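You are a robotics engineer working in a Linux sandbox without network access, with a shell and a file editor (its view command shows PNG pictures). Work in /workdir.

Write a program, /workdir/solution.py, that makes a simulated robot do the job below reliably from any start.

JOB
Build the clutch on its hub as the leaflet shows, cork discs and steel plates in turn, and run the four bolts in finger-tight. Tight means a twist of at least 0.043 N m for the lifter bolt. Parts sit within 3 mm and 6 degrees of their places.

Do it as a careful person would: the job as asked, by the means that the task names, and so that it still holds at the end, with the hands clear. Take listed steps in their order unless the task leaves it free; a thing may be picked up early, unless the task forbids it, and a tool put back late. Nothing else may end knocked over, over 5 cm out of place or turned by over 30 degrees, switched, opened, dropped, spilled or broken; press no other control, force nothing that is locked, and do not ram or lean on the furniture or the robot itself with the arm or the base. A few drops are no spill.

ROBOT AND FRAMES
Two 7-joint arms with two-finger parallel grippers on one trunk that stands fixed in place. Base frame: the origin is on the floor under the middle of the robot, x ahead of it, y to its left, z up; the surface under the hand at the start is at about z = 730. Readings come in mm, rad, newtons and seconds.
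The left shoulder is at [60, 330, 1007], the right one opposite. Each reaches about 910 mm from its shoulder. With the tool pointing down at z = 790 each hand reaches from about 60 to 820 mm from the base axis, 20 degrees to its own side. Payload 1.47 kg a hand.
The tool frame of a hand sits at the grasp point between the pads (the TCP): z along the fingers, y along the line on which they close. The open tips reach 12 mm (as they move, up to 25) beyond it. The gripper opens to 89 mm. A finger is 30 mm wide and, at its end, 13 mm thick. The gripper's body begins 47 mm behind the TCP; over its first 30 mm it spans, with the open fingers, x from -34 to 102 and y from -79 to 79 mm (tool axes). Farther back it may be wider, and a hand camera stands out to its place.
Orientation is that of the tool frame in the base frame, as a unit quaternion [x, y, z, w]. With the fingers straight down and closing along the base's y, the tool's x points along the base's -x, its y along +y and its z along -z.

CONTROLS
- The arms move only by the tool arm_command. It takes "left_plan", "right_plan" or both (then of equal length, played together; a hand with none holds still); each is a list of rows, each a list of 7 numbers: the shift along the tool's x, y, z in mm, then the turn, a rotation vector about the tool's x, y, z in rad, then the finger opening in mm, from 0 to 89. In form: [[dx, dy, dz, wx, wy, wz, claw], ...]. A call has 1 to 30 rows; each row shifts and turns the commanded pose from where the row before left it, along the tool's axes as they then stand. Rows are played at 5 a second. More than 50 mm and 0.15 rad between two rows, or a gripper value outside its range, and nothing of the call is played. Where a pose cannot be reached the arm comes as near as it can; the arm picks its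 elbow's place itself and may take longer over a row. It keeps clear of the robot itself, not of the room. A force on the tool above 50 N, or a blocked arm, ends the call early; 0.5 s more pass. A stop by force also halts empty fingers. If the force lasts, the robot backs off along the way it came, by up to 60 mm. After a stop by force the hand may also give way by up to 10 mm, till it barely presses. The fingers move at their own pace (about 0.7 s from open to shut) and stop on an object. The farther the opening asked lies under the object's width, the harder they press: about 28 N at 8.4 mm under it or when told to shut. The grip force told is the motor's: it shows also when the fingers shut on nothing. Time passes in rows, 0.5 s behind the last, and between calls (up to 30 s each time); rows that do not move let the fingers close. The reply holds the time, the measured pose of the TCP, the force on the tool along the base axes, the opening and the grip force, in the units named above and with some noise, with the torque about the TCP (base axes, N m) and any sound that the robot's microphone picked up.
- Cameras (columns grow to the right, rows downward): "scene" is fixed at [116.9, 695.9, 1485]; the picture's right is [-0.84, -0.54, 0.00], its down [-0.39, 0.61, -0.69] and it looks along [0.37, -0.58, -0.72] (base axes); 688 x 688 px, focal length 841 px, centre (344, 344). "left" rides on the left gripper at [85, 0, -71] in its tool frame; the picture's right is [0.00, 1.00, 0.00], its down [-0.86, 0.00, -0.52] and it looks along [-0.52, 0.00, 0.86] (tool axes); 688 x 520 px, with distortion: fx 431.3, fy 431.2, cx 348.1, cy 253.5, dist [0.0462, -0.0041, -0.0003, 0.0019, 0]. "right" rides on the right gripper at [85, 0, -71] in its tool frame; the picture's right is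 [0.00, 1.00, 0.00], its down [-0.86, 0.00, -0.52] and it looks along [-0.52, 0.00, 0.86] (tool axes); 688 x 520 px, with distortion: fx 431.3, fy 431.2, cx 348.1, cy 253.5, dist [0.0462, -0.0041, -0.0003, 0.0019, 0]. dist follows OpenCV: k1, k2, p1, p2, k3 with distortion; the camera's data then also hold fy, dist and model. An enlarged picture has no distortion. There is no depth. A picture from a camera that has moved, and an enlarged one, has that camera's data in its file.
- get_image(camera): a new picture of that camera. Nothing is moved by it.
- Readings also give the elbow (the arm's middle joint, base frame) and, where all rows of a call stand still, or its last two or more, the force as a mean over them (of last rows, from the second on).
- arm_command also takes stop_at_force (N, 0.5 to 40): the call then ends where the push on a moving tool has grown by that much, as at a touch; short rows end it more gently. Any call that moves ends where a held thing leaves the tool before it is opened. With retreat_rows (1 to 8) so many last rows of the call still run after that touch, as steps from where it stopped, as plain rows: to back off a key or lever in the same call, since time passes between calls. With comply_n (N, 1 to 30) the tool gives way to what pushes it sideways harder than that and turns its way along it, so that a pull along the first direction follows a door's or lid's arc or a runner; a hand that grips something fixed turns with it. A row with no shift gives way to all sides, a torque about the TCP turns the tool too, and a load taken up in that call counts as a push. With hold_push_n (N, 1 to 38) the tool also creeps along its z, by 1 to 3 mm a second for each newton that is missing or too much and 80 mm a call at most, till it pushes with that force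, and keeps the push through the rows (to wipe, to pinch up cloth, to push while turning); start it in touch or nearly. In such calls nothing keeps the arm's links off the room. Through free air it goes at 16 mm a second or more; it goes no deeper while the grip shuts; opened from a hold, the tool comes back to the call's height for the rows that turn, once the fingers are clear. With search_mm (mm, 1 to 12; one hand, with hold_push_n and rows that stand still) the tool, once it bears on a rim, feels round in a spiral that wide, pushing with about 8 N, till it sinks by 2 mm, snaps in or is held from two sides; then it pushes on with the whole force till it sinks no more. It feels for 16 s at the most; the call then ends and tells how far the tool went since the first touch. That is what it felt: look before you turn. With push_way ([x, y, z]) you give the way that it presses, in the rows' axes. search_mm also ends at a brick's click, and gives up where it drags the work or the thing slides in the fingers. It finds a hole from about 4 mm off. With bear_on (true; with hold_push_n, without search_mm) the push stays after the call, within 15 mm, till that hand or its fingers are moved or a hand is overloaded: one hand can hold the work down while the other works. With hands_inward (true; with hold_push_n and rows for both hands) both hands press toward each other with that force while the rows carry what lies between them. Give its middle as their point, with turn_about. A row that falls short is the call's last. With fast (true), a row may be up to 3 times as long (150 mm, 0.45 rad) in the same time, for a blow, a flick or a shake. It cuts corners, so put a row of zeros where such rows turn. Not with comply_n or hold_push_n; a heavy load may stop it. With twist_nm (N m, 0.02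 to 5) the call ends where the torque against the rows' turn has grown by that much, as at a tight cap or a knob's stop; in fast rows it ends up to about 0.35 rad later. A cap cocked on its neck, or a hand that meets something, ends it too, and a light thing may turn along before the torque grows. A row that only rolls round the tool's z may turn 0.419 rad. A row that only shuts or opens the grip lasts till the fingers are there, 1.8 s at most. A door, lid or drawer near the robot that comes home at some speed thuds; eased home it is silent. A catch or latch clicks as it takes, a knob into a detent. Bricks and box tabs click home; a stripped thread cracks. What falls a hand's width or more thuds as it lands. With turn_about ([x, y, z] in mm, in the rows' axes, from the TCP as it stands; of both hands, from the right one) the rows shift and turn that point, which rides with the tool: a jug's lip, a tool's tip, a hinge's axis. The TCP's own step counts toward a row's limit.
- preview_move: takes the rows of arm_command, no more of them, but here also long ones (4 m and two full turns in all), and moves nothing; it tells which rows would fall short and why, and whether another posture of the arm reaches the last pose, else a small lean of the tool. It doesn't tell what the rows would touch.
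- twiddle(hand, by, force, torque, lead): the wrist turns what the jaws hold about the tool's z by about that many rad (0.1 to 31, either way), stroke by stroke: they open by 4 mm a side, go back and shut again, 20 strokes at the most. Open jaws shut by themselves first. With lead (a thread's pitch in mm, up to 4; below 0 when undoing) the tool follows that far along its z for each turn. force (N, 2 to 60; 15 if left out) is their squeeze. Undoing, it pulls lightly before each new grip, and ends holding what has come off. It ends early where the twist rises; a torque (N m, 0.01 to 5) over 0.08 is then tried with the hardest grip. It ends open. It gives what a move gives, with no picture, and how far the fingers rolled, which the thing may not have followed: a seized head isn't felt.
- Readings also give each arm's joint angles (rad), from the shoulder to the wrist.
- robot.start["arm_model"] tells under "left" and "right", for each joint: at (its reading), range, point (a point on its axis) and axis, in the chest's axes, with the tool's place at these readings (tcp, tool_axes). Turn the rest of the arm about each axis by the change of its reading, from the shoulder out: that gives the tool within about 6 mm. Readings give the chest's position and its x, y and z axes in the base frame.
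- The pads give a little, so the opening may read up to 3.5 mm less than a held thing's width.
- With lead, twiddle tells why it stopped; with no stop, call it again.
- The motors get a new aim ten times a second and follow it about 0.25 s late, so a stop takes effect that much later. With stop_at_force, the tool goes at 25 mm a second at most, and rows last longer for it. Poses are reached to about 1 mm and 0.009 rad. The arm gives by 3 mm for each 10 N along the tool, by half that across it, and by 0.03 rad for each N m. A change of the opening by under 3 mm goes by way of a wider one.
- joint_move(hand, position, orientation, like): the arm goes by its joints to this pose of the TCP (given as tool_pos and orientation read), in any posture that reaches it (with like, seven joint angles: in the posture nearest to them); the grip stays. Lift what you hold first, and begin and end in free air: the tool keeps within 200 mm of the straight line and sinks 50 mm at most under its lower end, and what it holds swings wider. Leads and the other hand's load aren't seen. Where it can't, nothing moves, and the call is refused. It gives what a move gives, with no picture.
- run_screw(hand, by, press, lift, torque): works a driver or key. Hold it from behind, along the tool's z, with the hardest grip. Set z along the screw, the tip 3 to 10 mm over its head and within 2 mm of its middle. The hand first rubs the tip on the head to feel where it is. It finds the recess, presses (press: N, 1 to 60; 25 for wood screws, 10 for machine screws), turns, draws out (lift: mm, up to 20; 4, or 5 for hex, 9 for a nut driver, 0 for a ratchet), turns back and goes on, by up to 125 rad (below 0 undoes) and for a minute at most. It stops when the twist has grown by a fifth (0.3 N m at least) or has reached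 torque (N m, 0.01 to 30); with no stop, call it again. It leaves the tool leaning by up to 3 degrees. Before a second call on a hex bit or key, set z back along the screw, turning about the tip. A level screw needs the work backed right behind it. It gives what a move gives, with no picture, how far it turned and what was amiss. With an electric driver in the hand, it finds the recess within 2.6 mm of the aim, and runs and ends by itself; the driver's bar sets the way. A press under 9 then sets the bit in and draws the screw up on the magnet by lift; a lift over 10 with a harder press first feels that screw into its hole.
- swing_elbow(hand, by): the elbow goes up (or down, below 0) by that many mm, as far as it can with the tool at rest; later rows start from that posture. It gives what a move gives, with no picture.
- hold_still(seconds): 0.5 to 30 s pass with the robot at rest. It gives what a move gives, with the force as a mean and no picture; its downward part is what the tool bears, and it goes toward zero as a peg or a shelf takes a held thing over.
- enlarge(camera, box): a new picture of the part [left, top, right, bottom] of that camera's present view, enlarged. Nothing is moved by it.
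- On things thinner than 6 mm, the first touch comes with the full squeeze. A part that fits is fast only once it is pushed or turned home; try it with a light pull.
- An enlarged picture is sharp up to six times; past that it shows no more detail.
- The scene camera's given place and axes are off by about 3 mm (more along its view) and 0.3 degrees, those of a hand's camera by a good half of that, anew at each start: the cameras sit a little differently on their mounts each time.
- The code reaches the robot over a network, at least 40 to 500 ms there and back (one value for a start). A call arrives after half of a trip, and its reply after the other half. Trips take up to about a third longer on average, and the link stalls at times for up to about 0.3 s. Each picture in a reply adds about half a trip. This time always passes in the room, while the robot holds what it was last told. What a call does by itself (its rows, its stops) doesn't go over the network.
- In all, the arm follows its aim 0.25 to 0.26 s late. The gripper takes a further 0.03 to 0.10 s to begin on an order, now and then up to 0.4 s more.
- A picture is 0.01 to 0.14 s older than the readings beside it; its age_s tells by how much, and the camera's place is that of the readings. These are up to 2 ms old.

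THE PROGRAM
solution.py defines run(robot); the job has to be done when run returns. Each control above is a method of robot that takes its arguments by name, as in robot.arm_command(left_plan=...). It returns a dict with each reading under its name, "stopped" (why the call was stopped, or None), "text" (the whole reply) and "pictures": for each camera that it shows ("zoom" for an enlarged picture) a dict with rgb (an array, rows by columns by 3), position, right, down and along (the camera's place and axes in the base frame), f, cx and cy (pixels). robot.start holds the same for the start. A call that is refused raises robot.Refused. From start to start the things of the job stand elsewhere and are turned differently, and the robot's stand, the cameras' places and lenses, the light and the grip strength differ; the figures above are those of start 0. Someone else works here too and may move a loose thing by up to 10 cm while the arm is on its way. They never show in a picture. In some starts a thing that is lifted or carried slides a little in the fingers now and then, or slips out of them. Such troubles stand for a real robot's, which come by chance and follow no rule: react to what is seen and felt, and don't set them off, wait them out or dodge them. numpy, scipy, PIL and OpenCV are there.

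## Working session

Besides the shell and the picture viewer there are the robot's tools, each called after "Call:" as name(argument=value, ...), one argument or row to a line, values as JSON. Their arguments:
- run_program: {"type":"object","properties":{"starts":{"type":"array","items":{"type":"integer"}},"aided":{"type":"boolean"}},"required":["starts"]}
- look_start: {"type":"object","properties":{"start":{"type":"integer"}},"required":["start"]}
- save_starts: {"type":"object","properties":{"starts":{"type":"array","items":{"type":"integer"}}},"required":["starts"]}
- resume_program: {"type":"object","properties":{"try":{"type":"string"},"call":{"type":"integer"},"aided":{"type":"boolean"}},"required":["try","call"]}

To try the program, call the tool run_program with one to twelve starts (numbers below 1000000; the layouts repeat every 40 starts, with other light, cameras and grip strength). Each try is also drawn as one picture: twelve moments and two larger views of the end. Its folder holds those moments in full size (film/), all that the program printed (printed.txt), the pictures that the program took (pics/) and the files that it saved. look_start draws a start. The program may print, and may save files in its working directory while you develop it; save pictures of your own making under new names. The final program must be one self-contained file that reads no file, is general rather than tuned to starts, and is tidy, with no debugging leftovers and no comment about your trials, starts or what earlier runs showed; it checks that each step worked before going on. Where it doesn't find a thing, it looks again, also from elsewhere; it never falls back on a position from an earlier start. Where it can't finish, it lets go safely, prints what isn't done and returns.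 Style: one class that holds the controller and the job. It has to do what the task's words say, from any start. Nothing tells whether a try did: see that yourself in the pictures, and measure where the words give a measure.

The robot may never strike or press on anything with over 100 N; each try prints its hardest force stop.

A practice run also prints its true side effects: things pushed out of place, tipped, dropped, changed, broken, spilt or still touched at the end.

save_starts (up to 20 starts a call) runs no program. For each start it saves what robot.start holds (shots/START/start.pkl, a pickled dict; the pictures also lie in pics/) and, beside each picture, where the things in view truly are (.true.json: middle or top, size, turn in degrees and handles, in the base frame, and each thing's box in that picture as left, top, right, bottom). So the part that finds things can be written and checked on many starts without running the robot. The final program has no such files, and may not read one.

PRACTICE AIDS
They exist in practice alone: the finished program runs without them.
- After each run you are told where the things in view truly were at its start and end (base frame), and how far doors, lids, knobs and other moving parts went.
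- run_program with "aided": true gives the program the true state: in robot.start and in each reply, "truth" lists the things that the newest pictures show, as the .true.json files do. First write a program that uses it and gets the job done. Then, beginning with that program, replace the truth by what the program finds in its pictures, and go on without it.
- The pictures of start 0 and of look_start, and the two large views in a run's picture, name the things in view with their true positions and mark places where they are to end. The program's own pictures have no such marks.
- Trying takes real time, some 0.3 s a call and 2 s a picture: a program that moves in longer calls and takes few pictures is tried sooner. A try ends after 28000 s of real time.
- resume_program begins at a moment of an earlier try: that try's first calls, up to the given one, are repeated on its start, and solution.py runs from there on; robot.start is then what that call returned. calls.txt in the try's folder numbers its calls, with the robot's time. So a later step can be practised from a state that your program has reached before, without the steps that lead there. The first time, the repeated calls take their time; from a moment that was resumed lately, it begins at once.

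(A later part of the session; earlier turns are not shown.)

View /workdir/view/a.png

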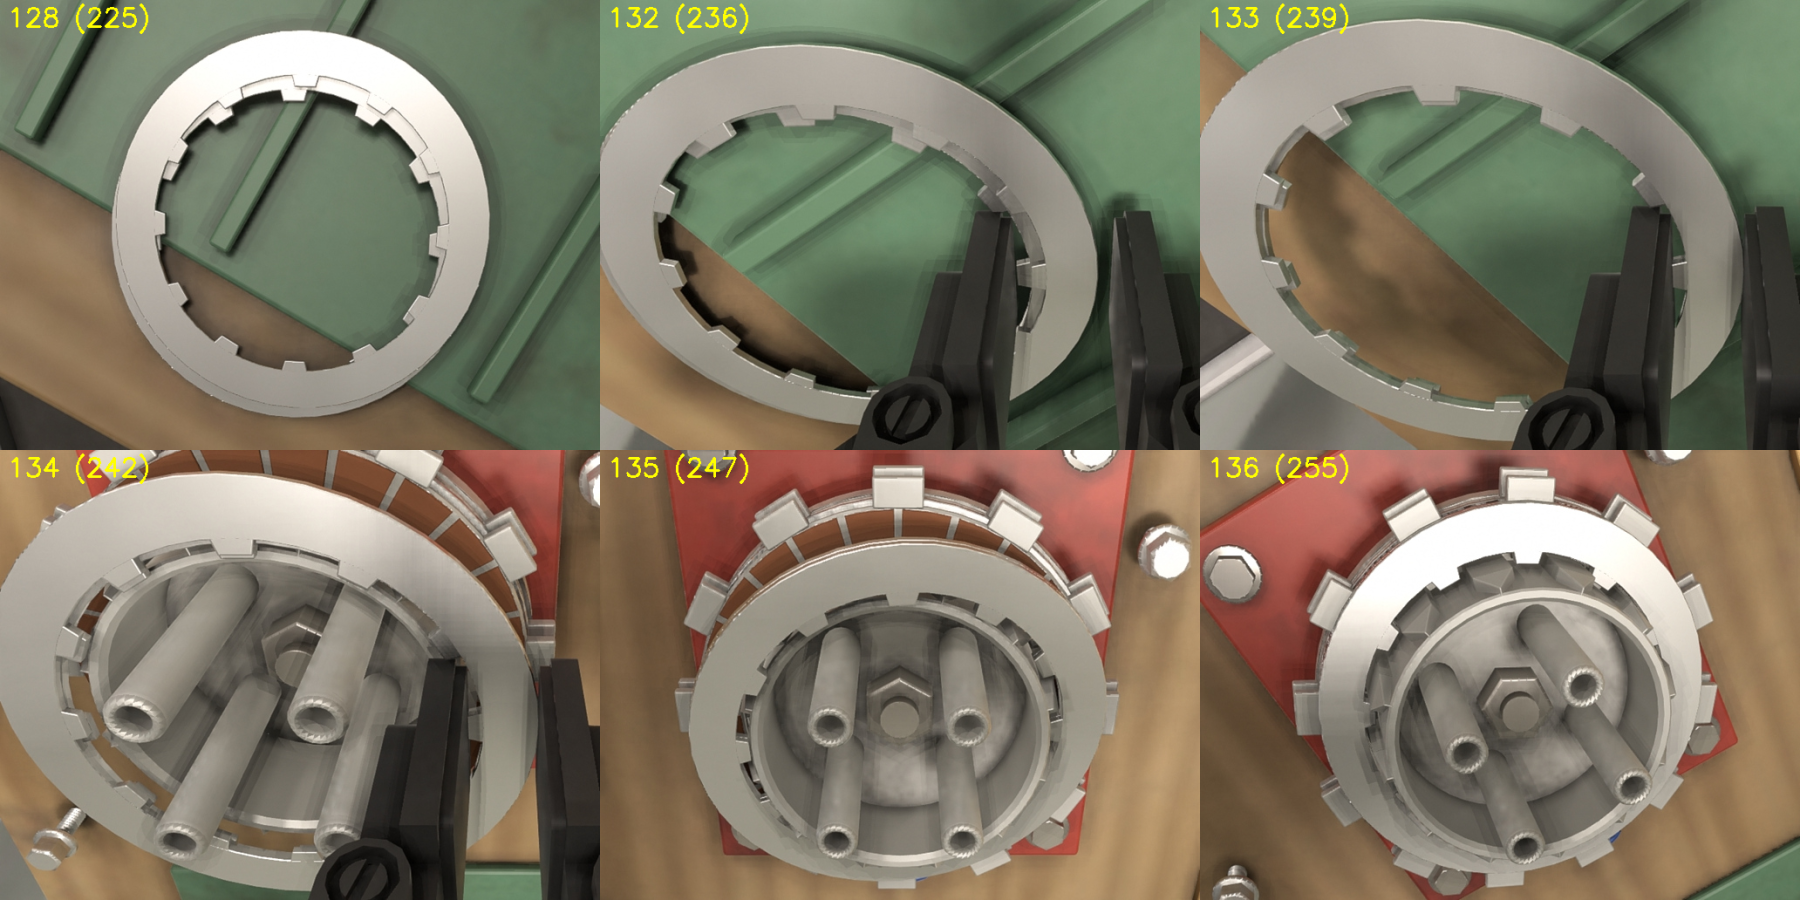

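```bash
cd /workdir; ls; wc -l src/*; cat src/a_base.py src/b_shapes.py src/c_fit.py
```

```text
dev
pics
runs
shots
solution.py
src
src_bak_1630
src_bak_1750
src_bak_1915
src_bak_1930
src_bak_1940
src_bak_2020
src_bak_2135
start0
view
   114 src/a_base.py
   127 src/b_shapes.py
   286 src/c_fit.py
   117 src/d_hand.py
   221 src/e_room.py
   190 src/f_hint.py
   140 src/m_core.py
   184 src/n_travel.py
   157 src/o_find.py
   294 src/p_handle.py
   322 src/q_job.py
  2152 total
"""Builds a multi-plate clutch on its hub with two arms and their hand cameras.

Lengths are in mm, angles in radians unless a name or a docstring says degrees.
A pose is a pair (position, rotation matrix).
"""
from bisect import bisect
from functools import partial
from itertools import chain, islice, product
from operator import attrgetter, itemgetter
from types import SimpleNamespace as Record

import cv2
import numpy as np
from scipy.spatial.distance import cdist
from scipy.spatial.transform import Rotation

HANDS = ("left", "right")
RINGS, ROUND, SLIM = ("cork", "steel"), ("cork", "steel", "gold"), ("spring", "bolt")
UP = np.array([0.0, 0.0, 1.0])
FINGERS_DOWN = np.diag([-1.0, 1.0, -1.0])
TABLE = 730.0
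BOARD_TOP, RIB_TOP = TABLE + 6, TABLE + 13
CRUISE = TABLE + 115
HOVER = 15.0
RELEASE = 5.5
ROLL = 23.0
FINGER_TIGHT = 0.1
OVERVIEW, CLOSE_VIEW = 390.0, 250.0
LIKELY = 0.4
DRAW_BACK = 45.0
SLOPES = (90, 60, 45, 38, 32, 27, 23)
WORK_AREA = np.array([(-140.0, -465.0), (420.0, 520.0)])


# ---------------------------------------------------------------- geometry

def without(things, *left_out):
    return [thing for thing in things if all(thing is not other for other in left_out)]


def other_than(hand):
    return HANDS[1 - HANDS.index(hand)]


def unit(v):
    v = np.asarray(v, float)
    return v / np.maximum(norm(v), 1e-9)[..., None]


def norm(v):
    return np.sqrt(np.einsum("...i,...i->...", v, v))


def turn(vector):
    """Rotation matrix of a rotation vector."""
    return cv2.Rodrigues(np.array(vector, float))[0]


def turn_of(matrix):
    return cv2.Rodrigues(matrix)[0].ravel()


def about_x(degrees):
    return turn([np.radians(degrees), 0, 0])


def about_y(degrees):
    return turn([0, np.radians(degrees), 0])


def about_z(degrees):
    return turn([0, 0, np.radians(degrees)])


def swing(start, end):
    """The shortest rotation that takes one direction to another."""
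    axis = np.cross(unit(start), unit(end))
    if norm(axis) < 1e-9:
        axis = np.cross(unit(start), [0.6, 0.8, 0.0]) * 1e-8
    return turn(unit(axis * 1e6) * np.arctan2(norm(axis), unit(start) @ unit(end)))


def degrees_between(a, b):
    return np.degrees(np.arccos(np.clip(unit(a) @ unit(b), -1, 1)))


def wrap(value, period=360.0):
    return (value + period / 2) % period - period / 2


def heading(v):
    """Degrees from the x axis to a vector, seen from above."""
    return np.degrees(np.arctan2(v[1], v[0]))


def spoke(degrees):
    a = np.radians(degrees)
    return np.stack([np.cos(a), np.sin(a), 0 * a], -1)


def to_world(pose, points):
    return np.asarray(points, float) @ pose[1].T + pose[0]


def to_local(pose, points):
    return (np.asarray(points, float) - pose[0]) @ pose[1]


def compose(outer, inner):
    return to_world(outer, inner[0]), outer[1] @ inner[1]


def inverse(pose):
    return -pose[1].T @ pose[0], pose[1].T


# ------------------------------------------------------------------ shapes
# A shape has its origin under its middle and z along its axis. It is a set of
# edge points (place, tangent, normal of the wall, +1 for an upper edge or -1
# for a lower one, 1 if the edge looks the same at any turn about z) and a set
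# of tubes (x, y, inner radius, outer radius, bottom, top) that hide edges.

def arc(radius, degrees, centre=(0, 0), hole=False):
    """Points of a circle at the given angles, with the normals of its wall."""
    way = spoke(np.asarray(degrees, float).ravel())
    return way * radius + [*centre, 0], -way if hole else way


def circle(radius, count, centre=(0, 0), hole=False):
    return arc(radius, (np.arange(count) + 0.5) * 360 / count, centre, hole)


def repeated(points, normals, count, first=0.0):
    turns = [about_z(first + 360 / count * k) for k in range(count)]
    flat = [np.c_[np.array(a, float), np.zeros(len(a))] for a in (points, normals)]
    return tuple(np.vstack([a @ t.T for t in turns]) for a in flat)


def edge(contour, z, side=1, is_round=False):
    points, normals = contour
    tags = np.tile([side, is_round], (len(points), 1))
    return np.c_[points + z * UP, np.cross(UP, normals), normals, tags]


def wall(contour, bottom, top, is_round=False):
    return np.vstack([edge(contour, top, 1, is_round), edge(contour, bottom, -1, is_round)])


def shape(edges, tubes, period, flanks=()):
    tubes = np.array(tubes, float)
    return Record(edges=np.vstack(edges), tubes=tubes, period=period, flanks=flanks,
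                  radius=(norm(tubes[:, :2]) + tubes[:, 3]).max(), height=tubes[:, 5].max())


def twelfths(*offsets):
    return np.add.outer(np.arange(12) * 30.0, offsets)


def teeth(root, tip, width):
    """Tips and flanks of twelve square teeth."""
    way, half, middle = np.sign(tip - root), width / 2, (root + tip) / 2
    return repeated([(tip, -half / 2), (tip, half / 2), (middle, -half), (middle, half)],
                    [(way, 0), (way, 0), (0, -1), (0, 1)], 12)


def star_rim():
    half = np.array([(20.4, 5), (22.2, 9), (23.2, 14.3), (22.5, 18.7)])
    slant = spoke(np.array([-25.0, -21, 0, 22]))[:, :2]
    return repeated([(19, 0), *half, (21.1, 21.1), *half[:, ::-1]],
                    [(1, 0), *slant, (0.707, 0.707), *slant[:, ::-1]], 4)


def hub_shape():
    sides = ([(58.6, y) for y in range(-60, 61, 15)], [(x, 68.4) for x in range(-48, 49, 16)])
    edges = [wall(circle(51.8, 60), FLANGE_TOP - 4, FLANGE_TOP, True),
             edge(circle(36.1, 48), DRUM_TOP, 1, True),
             edge(circle(34.2, 48, hole=True), DRUM_TOP, 1, True),
             edge(repeated(sides[0], [(1, 0)] * len(sides[0]), 2), 0),
             edge(repeated(sides[1], [(0, 1)] * len(sides[1]), 2), 0)]
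    edges += [edge(circle(3.15, 12, p, hole=True), POST_TOP) for p in POSTS]
    posts = [(*p, 0, 5, 30, POST_TOP) for p in POSTS]
    tubes = [(0, 0, 0, 51.8, FLANGE_TOP - 4, FLANGE_TOP), (0, 0, 34.2, 36.1, FLANGE_TOP, DRUM_TOP),
             (0, 0, 34.2, 39, FLANGE_TOP, DRUM_TOP - 6), (0, 0, 0, 25, 0, FLANGE_TOP),
             *[(*screw, 0, 7.5, 0, 5.5) for screw in SCREWS]]
    return shape(edges, tubes + posts, 180, [(*p, 5, DRUM_TOP + 2, POST_TOP - 2) for p in POSTS])


def bolt_shape():
    corners = [[*(5.77 * spoke(angle) + z * UP), *UP, *spoke(angle + slant), 0, 0]
               for angle in np.arange(30.0, 360, 60) for z, slant in ((15.5, -25), (16.7, 25), (17.9, -25), (19.1, 25))]
    edges = [edge(circle(4.45, 16), 21, 1, True), wall(circle(7, 28), 13, 14.15, True),
             edge(circle(2.8, 14), 0.9, -1, True), corners,
             edge(repeated([(5, -1.73), (5, 0), (5, 1.73)], [(1, 0)] * 3, 6), 20.4)]
    return shape(edges, [(0, 0, 0, 3, 0, 13), (0, 0, 0, 7, 13, 14.15), (0, 0, 0, 5.2, 14.15, 20.4)], 60,
                 [(0, 0, 2.8, 1, 12)])


def coil(turns=5.5, end=0.9, rise=2.05, radius=6.8, low=1.08):
    """The middle of a spring's wire; the coils at its ends lie closer."""
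    along = np.linspace(0, turns, int(turns * 64))
    heights = np.interp(along, [0, end, turns - end, turns], [low, low + rise, 22 - low - rise, 22 - low])
    return radius * spoke(360 * along) + heights[:, None] * UP


COIL, WIRE = coil(), 1.06
POST = 14.85
POSTS = [(POST, POST), (-POST, -POST), (-POST, POST), (POST, -POST)]
SCREWS = list(product((-48, 48), (-58, 58)))
FLANGE, CORK_TEETH, FLANGE_TOP, DRUM_TOP, POST_TOP = 51.8, 57.0, 26.0, 51.8, 71.6
BASE_SIZE, BASE_TOP, BOLT_SEAT, SHANK = np.array([58.6, 68.4]), TABLE + 8, 61.7, 6.0
STEPS = [*[(RINGS[k % 2], (0, 0, FLANGE_TOP - 0.2 + 2.22 * k)) for k in range(7)], ("gold", (0, 0, 41.8)),
         *[("spring", (*post, 46.0)) for post in POSTS], ("star", (0, 0, 68.2)), *[("bolt", (*post, 68.0)) for post in POSTS]]
NAMES = {"cork": "cork disc", "steel": "steel plate", "gold": "pressure plate", "spring": "spring",
         "star": "star plate", "bolt": "bolt"}
SHAPES = {
    "hub": hub_shape(),
    "posts": shape([edge(circle(3.15, 24, p, hole=True), POST_TOP) for p in POSTS],
                   [(*p, 0, 5, 30, POST_TOP) for p in POSTS], 90),
    "cork": shape([edge(arc(50.7, twelfths(3.5, 11, 19, 26.5)), 3, 1, True),
                   edge(circle(40.7, 48, hole=True), 3, 1, True),
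                   edge(circle(40.05, 48, hole=True), 2.1, 1, True),
                   edge(circle(40.05, 48, hole=True), 0.7, -1, True),
                   edge(teeth(52, 57, 11.2), 2.3)],
                  [(0, 0, 40.1, 51, 0, 3)], 30),
    "steel": shape([wall(circle(51.1, 72), 0, 2, True),
                    wall(arc(40.2, twelfths(8, 15, 22), hole=True), 0, 2, True),
                    edge(teeth(40.2, 37.3, 6.2), 2)],
                   [(0, 0, 40.2, 51.1, 0, 2)], 30),
    "gold": shape([edge(circle(51.5, 60), 13.4, 1, True), edge(circle(52.9, 60), 12, 1, True),
                   edge(circle(52.9, 60), 1, -1, True),
                   edge(circle(29.7, 40, hole=True), 12.6, 1, True),
                   edge(circle(11.3, 20, hole=True), 3.4, 1, True),
                   *[edge(circle(5.5, 12, p, hole=True), 3.4) for p in POSTS]],
                  [(0, 0, 29.3, 53, 0, 12.4), (0, 0, 11.3, 30, 0, 3.4)], 90),
    "star": shape([wall(star_rim(), 0.4, 4.7),
                   edge(circle(10.45, 28), 7.5, 1, True), edge(circle(7, 20), 7.5, 1, True),
                   *[edge(circle(5.5, 12, p, hole=True), 5) for p in POSTS]],
                  [(0, 0, 5, 13, 0, 7.7), *[(*p, 5.5, 8.5, 0, 5) for p in POSTS]], 90),
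    "spring": shape([wall(circle(6.85, 24), 1.8, 20.2, True)], [(0, 0, 5.7, 8, 0, 22)], 360),
    "bolt": bolt_shape(),
}


# ------------------------------------------------------ pictures and fitting

def make_view(picture):
    """A picture without distortion, with the pose of its camera."""
    u, _, v = np.linalg.svd(np.array([picture["right"], picture["down"], picture["along"]]).T)
    rgb = np.asarray(picture["rgb"])
    return Record(rgb=rgb, pose=(np.array(picture["position"], float), u @ v), focal=picture["f"],
                  centre=np.array([picture["cx"], picture["cy"]]) - 0.5, blurred={},
                  free=np.ones(rgb.shape[:2], np.uint8))


def project(view, points):
    local = to_local(view.pose, points)
    return view.centre + view.focal * local[..., :2] / np.maximum(local[..., 2:], 1.0)


def on_level(view, pixels, z):
    """Where the rays through these pixels meet the height z."""
    flat = (np.asarray(pixels, float) - view.centre) / view.focal
    rays = np.concatenate([flat, np.ones_like(flat[..., :1])], -1) @ view.pose[1].T
    return view.pose[0] + rays * ((z - view.pose[0][2]) / np.minimum(rays[..., 2], -1e-3))[..., None]


def sample(image, pixels, border=cv2.BORDER_REPLICATE):
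    grid = np.asarray(pixels, np.float32)
    rows = grid.reshape(-1, grid.shape[-2] if grid.ndim > 2 else 1, 2)
    values = cv2.remap(image, rows, None, cv2.INTER_LINEAR, borderMode=border)
    return values.reshape(grid.shape[:-1] + image.shape[2:])


def in_sight(view, points):
    """Which points fall inside the picture and beside the fingers."""
    return sample(view.free, project(view, points), cv2.BORDER_CONSTANT) > 0


def log_image(view, blur=0.8):
    if blur not in view.blurred:
        smooth = cv2.GaussianBlur(view.rgb.astype(np.float32), (0, 0), blur)
        view.blurred[blur] = np.log(smooth + 25)
    return view.blurred[blur]


def behind_tubes(points, eye, tubes, skin=0.3):
    """Which points the tubes hide from the eye; a negative skin fattens the tubes."""
    way = eye - points
    x, y, inner, outer, bottom, top = tubes.T[..., None]
    rise = np.where(abs(way[:, 2]) < 1e-6, 1e-6, way[:, 2])
    ends = np.clip((np.array([bottom + skin, top - skin]) - points[:, 2]) / rise, 0, 1)
    first, last = ends.min(0), ends.max(0)
    start, flat = points[:, 0] - x + 1j * (points[:, 1] - y), way[:, 0] + 1j * way[:, 1] + 1e-6
    near, *far = (abs(start + t * flat) for t in (np.clip(-(start / flat).real, first, last), first, last))
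    return ((last > first) & (near < outer - skin) & (np.maximum(*far) > inner + skin)).any(0)


def behind_things(points, view, things, skin=-0.8):
    hidden, centre = np.zeros(len(points), bool), points.mean(0)
    sight, size = unit(view.pose[0] - centre), norm(points - centre).max()
    for thing in things:
        model, offset = SHAPES[thing.kind], thing.pose[0] - centre
        if norm(offset - sight * (offset @ sight)) < size + np.hypot(model.radius, model.height):
            hidden |= behind_tubes(to_local(thing.pose, points), to_local(thing.pose, view.pose[0]), model.tubes, skin)
    return hidden


def spring_envelope(eye):
    """The outline of a spring at any twist: its end coils and the flanks between them."""
    ends = SHAPES["spring"].edges
    sight, sideways = unit(eye - ends[:, :3]), unit(np.cross(ends[:, 3:6], eye - ends[:, :3]))
    sideways *= WIRE * np.sign(sideways[:, 2:] * ends[:, 9:10] + 1e-9)
    facing = sight[:, 2] * ends[:, 9]
    rims = np.c_[ends[:, :3] + sideways, ends[:, 3:6]][(facing > 0) | ((sight * ends[:, 6:9]).sum(1) > 0)]
    bore = np.c_[ends[:, :3] - sideways, ends[:, 3:6]][facing > 0.45]
    flanks = flank_lines(eye, 0, 0, 7.85, 2, 20) if norm(unit(eye - 11 * UP)[:2]) > 0.3 else rims[:0]
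    return np.vstack([rims, bore, flanks])


def spring_coils(eye):
    """Both sides of a spring's wire, where no other coil hides them."""
    middles, tangents = COIL[2::4], np.gradient(COIL, axis=0)[2::4]
    sideways = WIRE * unit(np.cross(tangents, eye - middles))
    points = np.vstack([middles + sideways, middles - sideways])
    sight = unit(eye - points)
    ahead = sight @ COIL.T - (sight * points).sum(1)[:, None]
    apart = (COIL ** 2).sum(1) - 2 * points @ COIL.T + (points ** 2).sum(1)[:, None] - ahead ** 2
    hidden = ((apart < (0.95 * WIRE) ** 2) & (ahead > 0)).any(1)
    return np.c_[points, np.tile(unit(tangents), (2, 1))][~hidden]


def flank_lines(eye, x, y, radius, bottom, top):
    across = unit(np.cross(UP, eye - [x, y, 0])) * radius
    axis = np.outer(np.arange(bottom, top + 0.1, 1.0 if radius < 4 else 1.5), UP) + [x, y, 0]
    return np.c_[np.vstack([axis - across, axis + across]), np.tile(UP, (2 * len(axis), 1))]


def outline(view, kind, pose, covers=(), round_only=False):
    """Places and tangents of the edges of a shape that the view shows."""
    model = SHAPES[kind]
    eye = to_local(pose, view.pose[0])
    if kind == "spring":
        edges = spring_envelope(eye) if round_only else spring_coils(eye)
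    else:
        edges = model.edges[model.edges[:, 10] > 0] if round_only else model.edges
        sight = unit(eye - edges[:, :3])
        edges = edges[(sight[:, 2] * edges[:, 9] > 0) | ((sight * edges[:, 6:9]).sum(1) > 0.1), :6]
        edges = np.vstack([edges] + [flank_lines(eye, *flank) for flank in model.flanks
                                     if abs(unit(eye - [*flank[:2], flank[4]])[2]) < 0.96])
        edges = edges[~behind_tubes(edges[:, :3], eye, model.tubes)]
    points, tangents = to_world(pose, edges[:, :3]), edges[:, 3:] @ pose[1].T
    if not len(points):
        return points, tangents
    seen = in_sight(view, points) & ~behind_things(points, view, covers)
    return points[seen], tangents[seen]


def edge_frames(view, points, tangents, origin):
    """Pixels, their normals, and how far each moves along its normal as the pose changes."""
    pixels = project(view, points)
    along = unit(project(view, points + 0.1 * tangents) - pixels)
    normals = np.c_[along[:, 1], -along[:, 0]]
    depth = to_local(view.pose, points)[:, 2:]
    slope = np.c_[view.focal * normals, -((pixels - view.centre) * normals).sum(1)] / depth
    slope = slope @ view.pose[1].T
    return pixels, normals, np.c_[slope, np.cross(points - origin, slope)]


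def edge_profiles(view, pixels, normals, reach, step):
    """Offsets along the normals, and the contrast found at each."""
    count = int(np.ceil(reach / step)) + 1
    offsets = np.arange(-count, count + 1) * step
    blur = 0.8 if step < 1.1 else 1.6 if step < 2.2 else 3.0
    values = sample(log_image(view, blur), pixels[:, None] + offsets[:, None] * normals[:, None])
    return offsets[1:-1], norm(values[:, 2:] - values[:, :-2]) * (blur + 0.5) / step


def edge_worth(contrast):
    return contrast ** 2 / (contrast ** 2 + 0.15 ** 2)


def nearest_edges(view, pixels, normals, reach):
    """Offset of the best edge near each pixel, and how much it can be trusted."""
    step = max(0.5, reach / 8)
    offsets, contrast = edge_profiles(view, pixels, normals, reach * 1.3, step)
    before, here, after = contrast[:, :-2], contrast[:, 1:-1], contrast[:, 2:]
    peaks = here * (here >= before) * (here >= after)
    best = (np.sqrt(peaks) * np.exp(-(offsets[1:-1] / reach) ** 2)).argmax(1)
    rows = np.arange(len(best))
    before, here, after = before[rows, best], here[rows, best], after[rows, best]
    shift = np.clip(0.5 * (before - after) / (before - 2 * here + after - 1e-6), -0.5, 0.5)
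    return offsets[1 + best] + shift * step, edge_worth(peaks[rows, best])


def moved(pose, change):
    return pose[0] + change[:3], turn(change[3:]) @ pose[1]


def change_between(start, end):
    return np.r_[end[0] - start[0], turn_of(end[1] @ start[1].T)]


def spread(across, upward, tilt, twist):
    """Covariance of a pose from deviations in mm and degrees."""
    return np.diag(np.r_[across, across, upward, np.radians([tilt, tilt, twist])] ** 2)


def pixels_per_mm(view, point):
    return view.focal / max(to_local(view.pose, point)[2], 20.0)


def camera_doubt(view, thing):
    """How far a camera that is not quite where it should be may misplace a thing."""
    error = 0.6 + 0.005 * norm(view.pose[0] - thing.pose[0])
    return spread(error, error, 1.2, 1.2)


def search_pose(view, kind, pose, doubt, covers, round_only):
    """Random search, coarse to fine, for the pose whose edges lie on the most contrast."""
    random = np.random.default_rng(0)
    root = np.linalg.cholesky(doubt)
    for scale in (1.0, 0.4, 0.15):
        points, tangents = outline(view, kind, pose, covers, round_only)
        if len(points) < 12:
            break
        pixels, normals, slopes = edge_frames(view, points, tangents, pose[0])
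        slopes = slopes @ root * scale
        reach = min(3 * norm(slopes).max(), 120)
        if reach < 2.5:
            break
        step = max(0.7, reach / 22)
        offsets, contrast = edge_profiles(view, pixels, normals, reach, step)
        worth = edge_worth(contrast) + 0.25 * np.minimum(contrast, 1)
        worth[:, [0, -1]] = 0
        grid = np.mgrid[-3:3:41j, -3:3:41j].reshape(2, -1).T @ np.linalg.svd(slopes, False)[2][:2]
        trials, rows = np.vstack([grid, random.normal(size=(2000, 6))]), np.arange(len(points))
        for jitter in (0.3, 0.18, 0.1, 0.05, 0):
            columns = np.rint((trials @ slopes.T - offsets[0]) / step).astype(int)
            scores = worth[rows, np.clip(columns, 0, len(offsets) - 1)].mean(1)
            elite = trials[np.argsort(0.004 * (trials ** 2).sum(1) - scores)[:25]]
            trials = np.vstack([elite, np.repeat(elite, 24, 0) + jitter * random.normal(size=(600, 6))])
        pose = moved(pose, root @ elite[0] * scale)
    return pose


def share_met(view, pixels, normals, met):
    """The share of edges that the picture shows running the right way, in the direction where it is least."""
    ways = 1.2 * np.stack([normals, normals[:, ::-1] * [1, -1]], 1)
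    across, along = norm(sample(log_image(view, 1.6), pixels[:, None] + ways)
                         - sample(log_image(view, 1.6), pixels[:, None] - ways)).T
    met = met * np.exp(-(np.arctan2(along, across) / 0.6) ** 4)
    shares = np.linalg.solve(normals.T @ normals + 1e-3 * np.eye(2), normals.T @ (normals * met[:, None]))
    return np.linalg.eigvals(shares).real.min() * min(1, len(met) / 30)


def thread_in(view, centre, axis, length, width):
    """Points of a patch along an axis, and how clearly the ripple of a bolt's thread shows round each."""
    along, across = np.meshgrid(np.arange(-length, length, 0.2), np.arange(-width, width, 0.2))
    patch = centre + along[..., None] * axis + across[..., None] * unit(np.cross(axis, view.pose[0] - centre))
    light = cv2.blur(sample(log_image(view), project(view, patch)).mean(-1), (1, 4))
    ripple = np.tanh((light - cv2.blur(light, (5, 1))) / 0.012)[..., None]
    phases = 2 * np.pi * along[..., None] * np.linspace(0.88, 1.18, 6)
    waves = (cv2.blur(ripple * wave(phases), (41, 1), borderType=cv2.BORDER_CONSTANT) for wave in (np.cos, np.sin))
    return patch, cv2.blur(np.hypot(*waves).max(-1), (9, 17))


def thread_credit(view, pose):
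    """What a bolt's fit gains if its thread shows where the shank should be."""
    strength = thread_in(view, to_world(pose, SHANK * UP), pose[1][:, 2], 6, 2)[1]
    return np.clip(2 * (strength[10, 30] - 0.28), 0, 0.25)


def polish_pose(view, kind, pose, prior, doubt, covers, round_only=False):
    """Robust least squares on the nearest edges; the score is the share of edges that are met."""
    weight = np.linalg.inv(doubt)
    fine = 0.5 + 0.12 * pixels_per_mm(view, pose[0])
    for reach in fine * np.array([3.0, 2.2, 1.6, 1.6]):
        points, tangents = outline(view, kind, pose, covers, round_only)
        if len(points) < 12:
            return Record(kind=kind, pose=pose, doubt=doubt, score=0.0, proof=0.0)
        pixels, normals, slopes = edge_frames(view, points, tangents, pose[0])
        offsets, trust = nearest_edges(view, pixels, normals, reach)
        change, strayed = np.zeros(6), change_between(prior, pose)
        for _ in range(4):
            misses = offsets - slopes @ change
            weights = trust / (1 + (misses / (0.4 * reach)) ** 2) ** 2 / (1.5 * fine) ** 2
            system = slopes.T @ (slopes * weights[:, None]) + weight
            change = np.linalg.solve(system, slopes.T @ (weights * offsets) - weight @ strayed)
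        pose = moved(pose, change)
    met = trust * np.exp(-0.5 * (misses / fine) ** 2)
    credit = thread_credit(view, pose) if kind == "bolt" else 0
    return Record(kind=kind, pose=pose, doubt=np.linalg.inv(system), score=credit + met.sum() / max(len(met), 30),
                  proof=credit + share_met(view, pixels + offsets[:, None] * normals, normals, met))


def best_twist(view, kind, pose, covers):
    """The turn about a shape's own axis at which its edges fit best."""
    period = SHAPES[kind].period
    reach = 1 + 0.6 * pixels_per_mm(view, pose[0])
    best = (-1.0, pose)
    for angle in np.arange(24) * period / 24 - period / 2:
        trial = (pose[0], pose[1] @ about_z(angle))
        points, tangents = outline(view, kind, trial, covers)
        if len(points) >= 12:
            offsets, trust = nearest_edges(view, *edge_frames(view, points, tangents, pose[0])[:2], reach)
            score = (trust * np.exp(-(offsets / reach) ** 2)).mean()
            if score > best[0]:
                best = (score, trial)
    return best[1]


def fit(view, kind, pose, doubt, covers=(), any_twist=False):
    """The thing of this kind that the view shows near a pose."""
    found = search_pose(view, kind, pose, doubt, covers, any_twist)
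    if any_twist:
        rough = polish_pose(view, kind, found, pose, doubt, covers, True)
        if rough.score < 0.6 * LIKELY:
            return rough
        twisted = best_twist(view, kind, rough.pose, covers)
        pose = (pose[0], pose[1] @ rough.pose[1].T @ twisted[1])
        found = search_pose(view, kind, twisted, 2 * rough.doubt + spread(0.4, 0.6, 1, 1), covers, False)
    return polish_pose(view, kind, found, pose, doubt, covers)


def convincing(found, extra=0.0):
    """Whether a fit is good enough; a bolt has so few edges that it has to prove more."""
    return found.score > LIKELY + extra and (found.kind != "bolt" or found.proof > 0.3 + extra)
```

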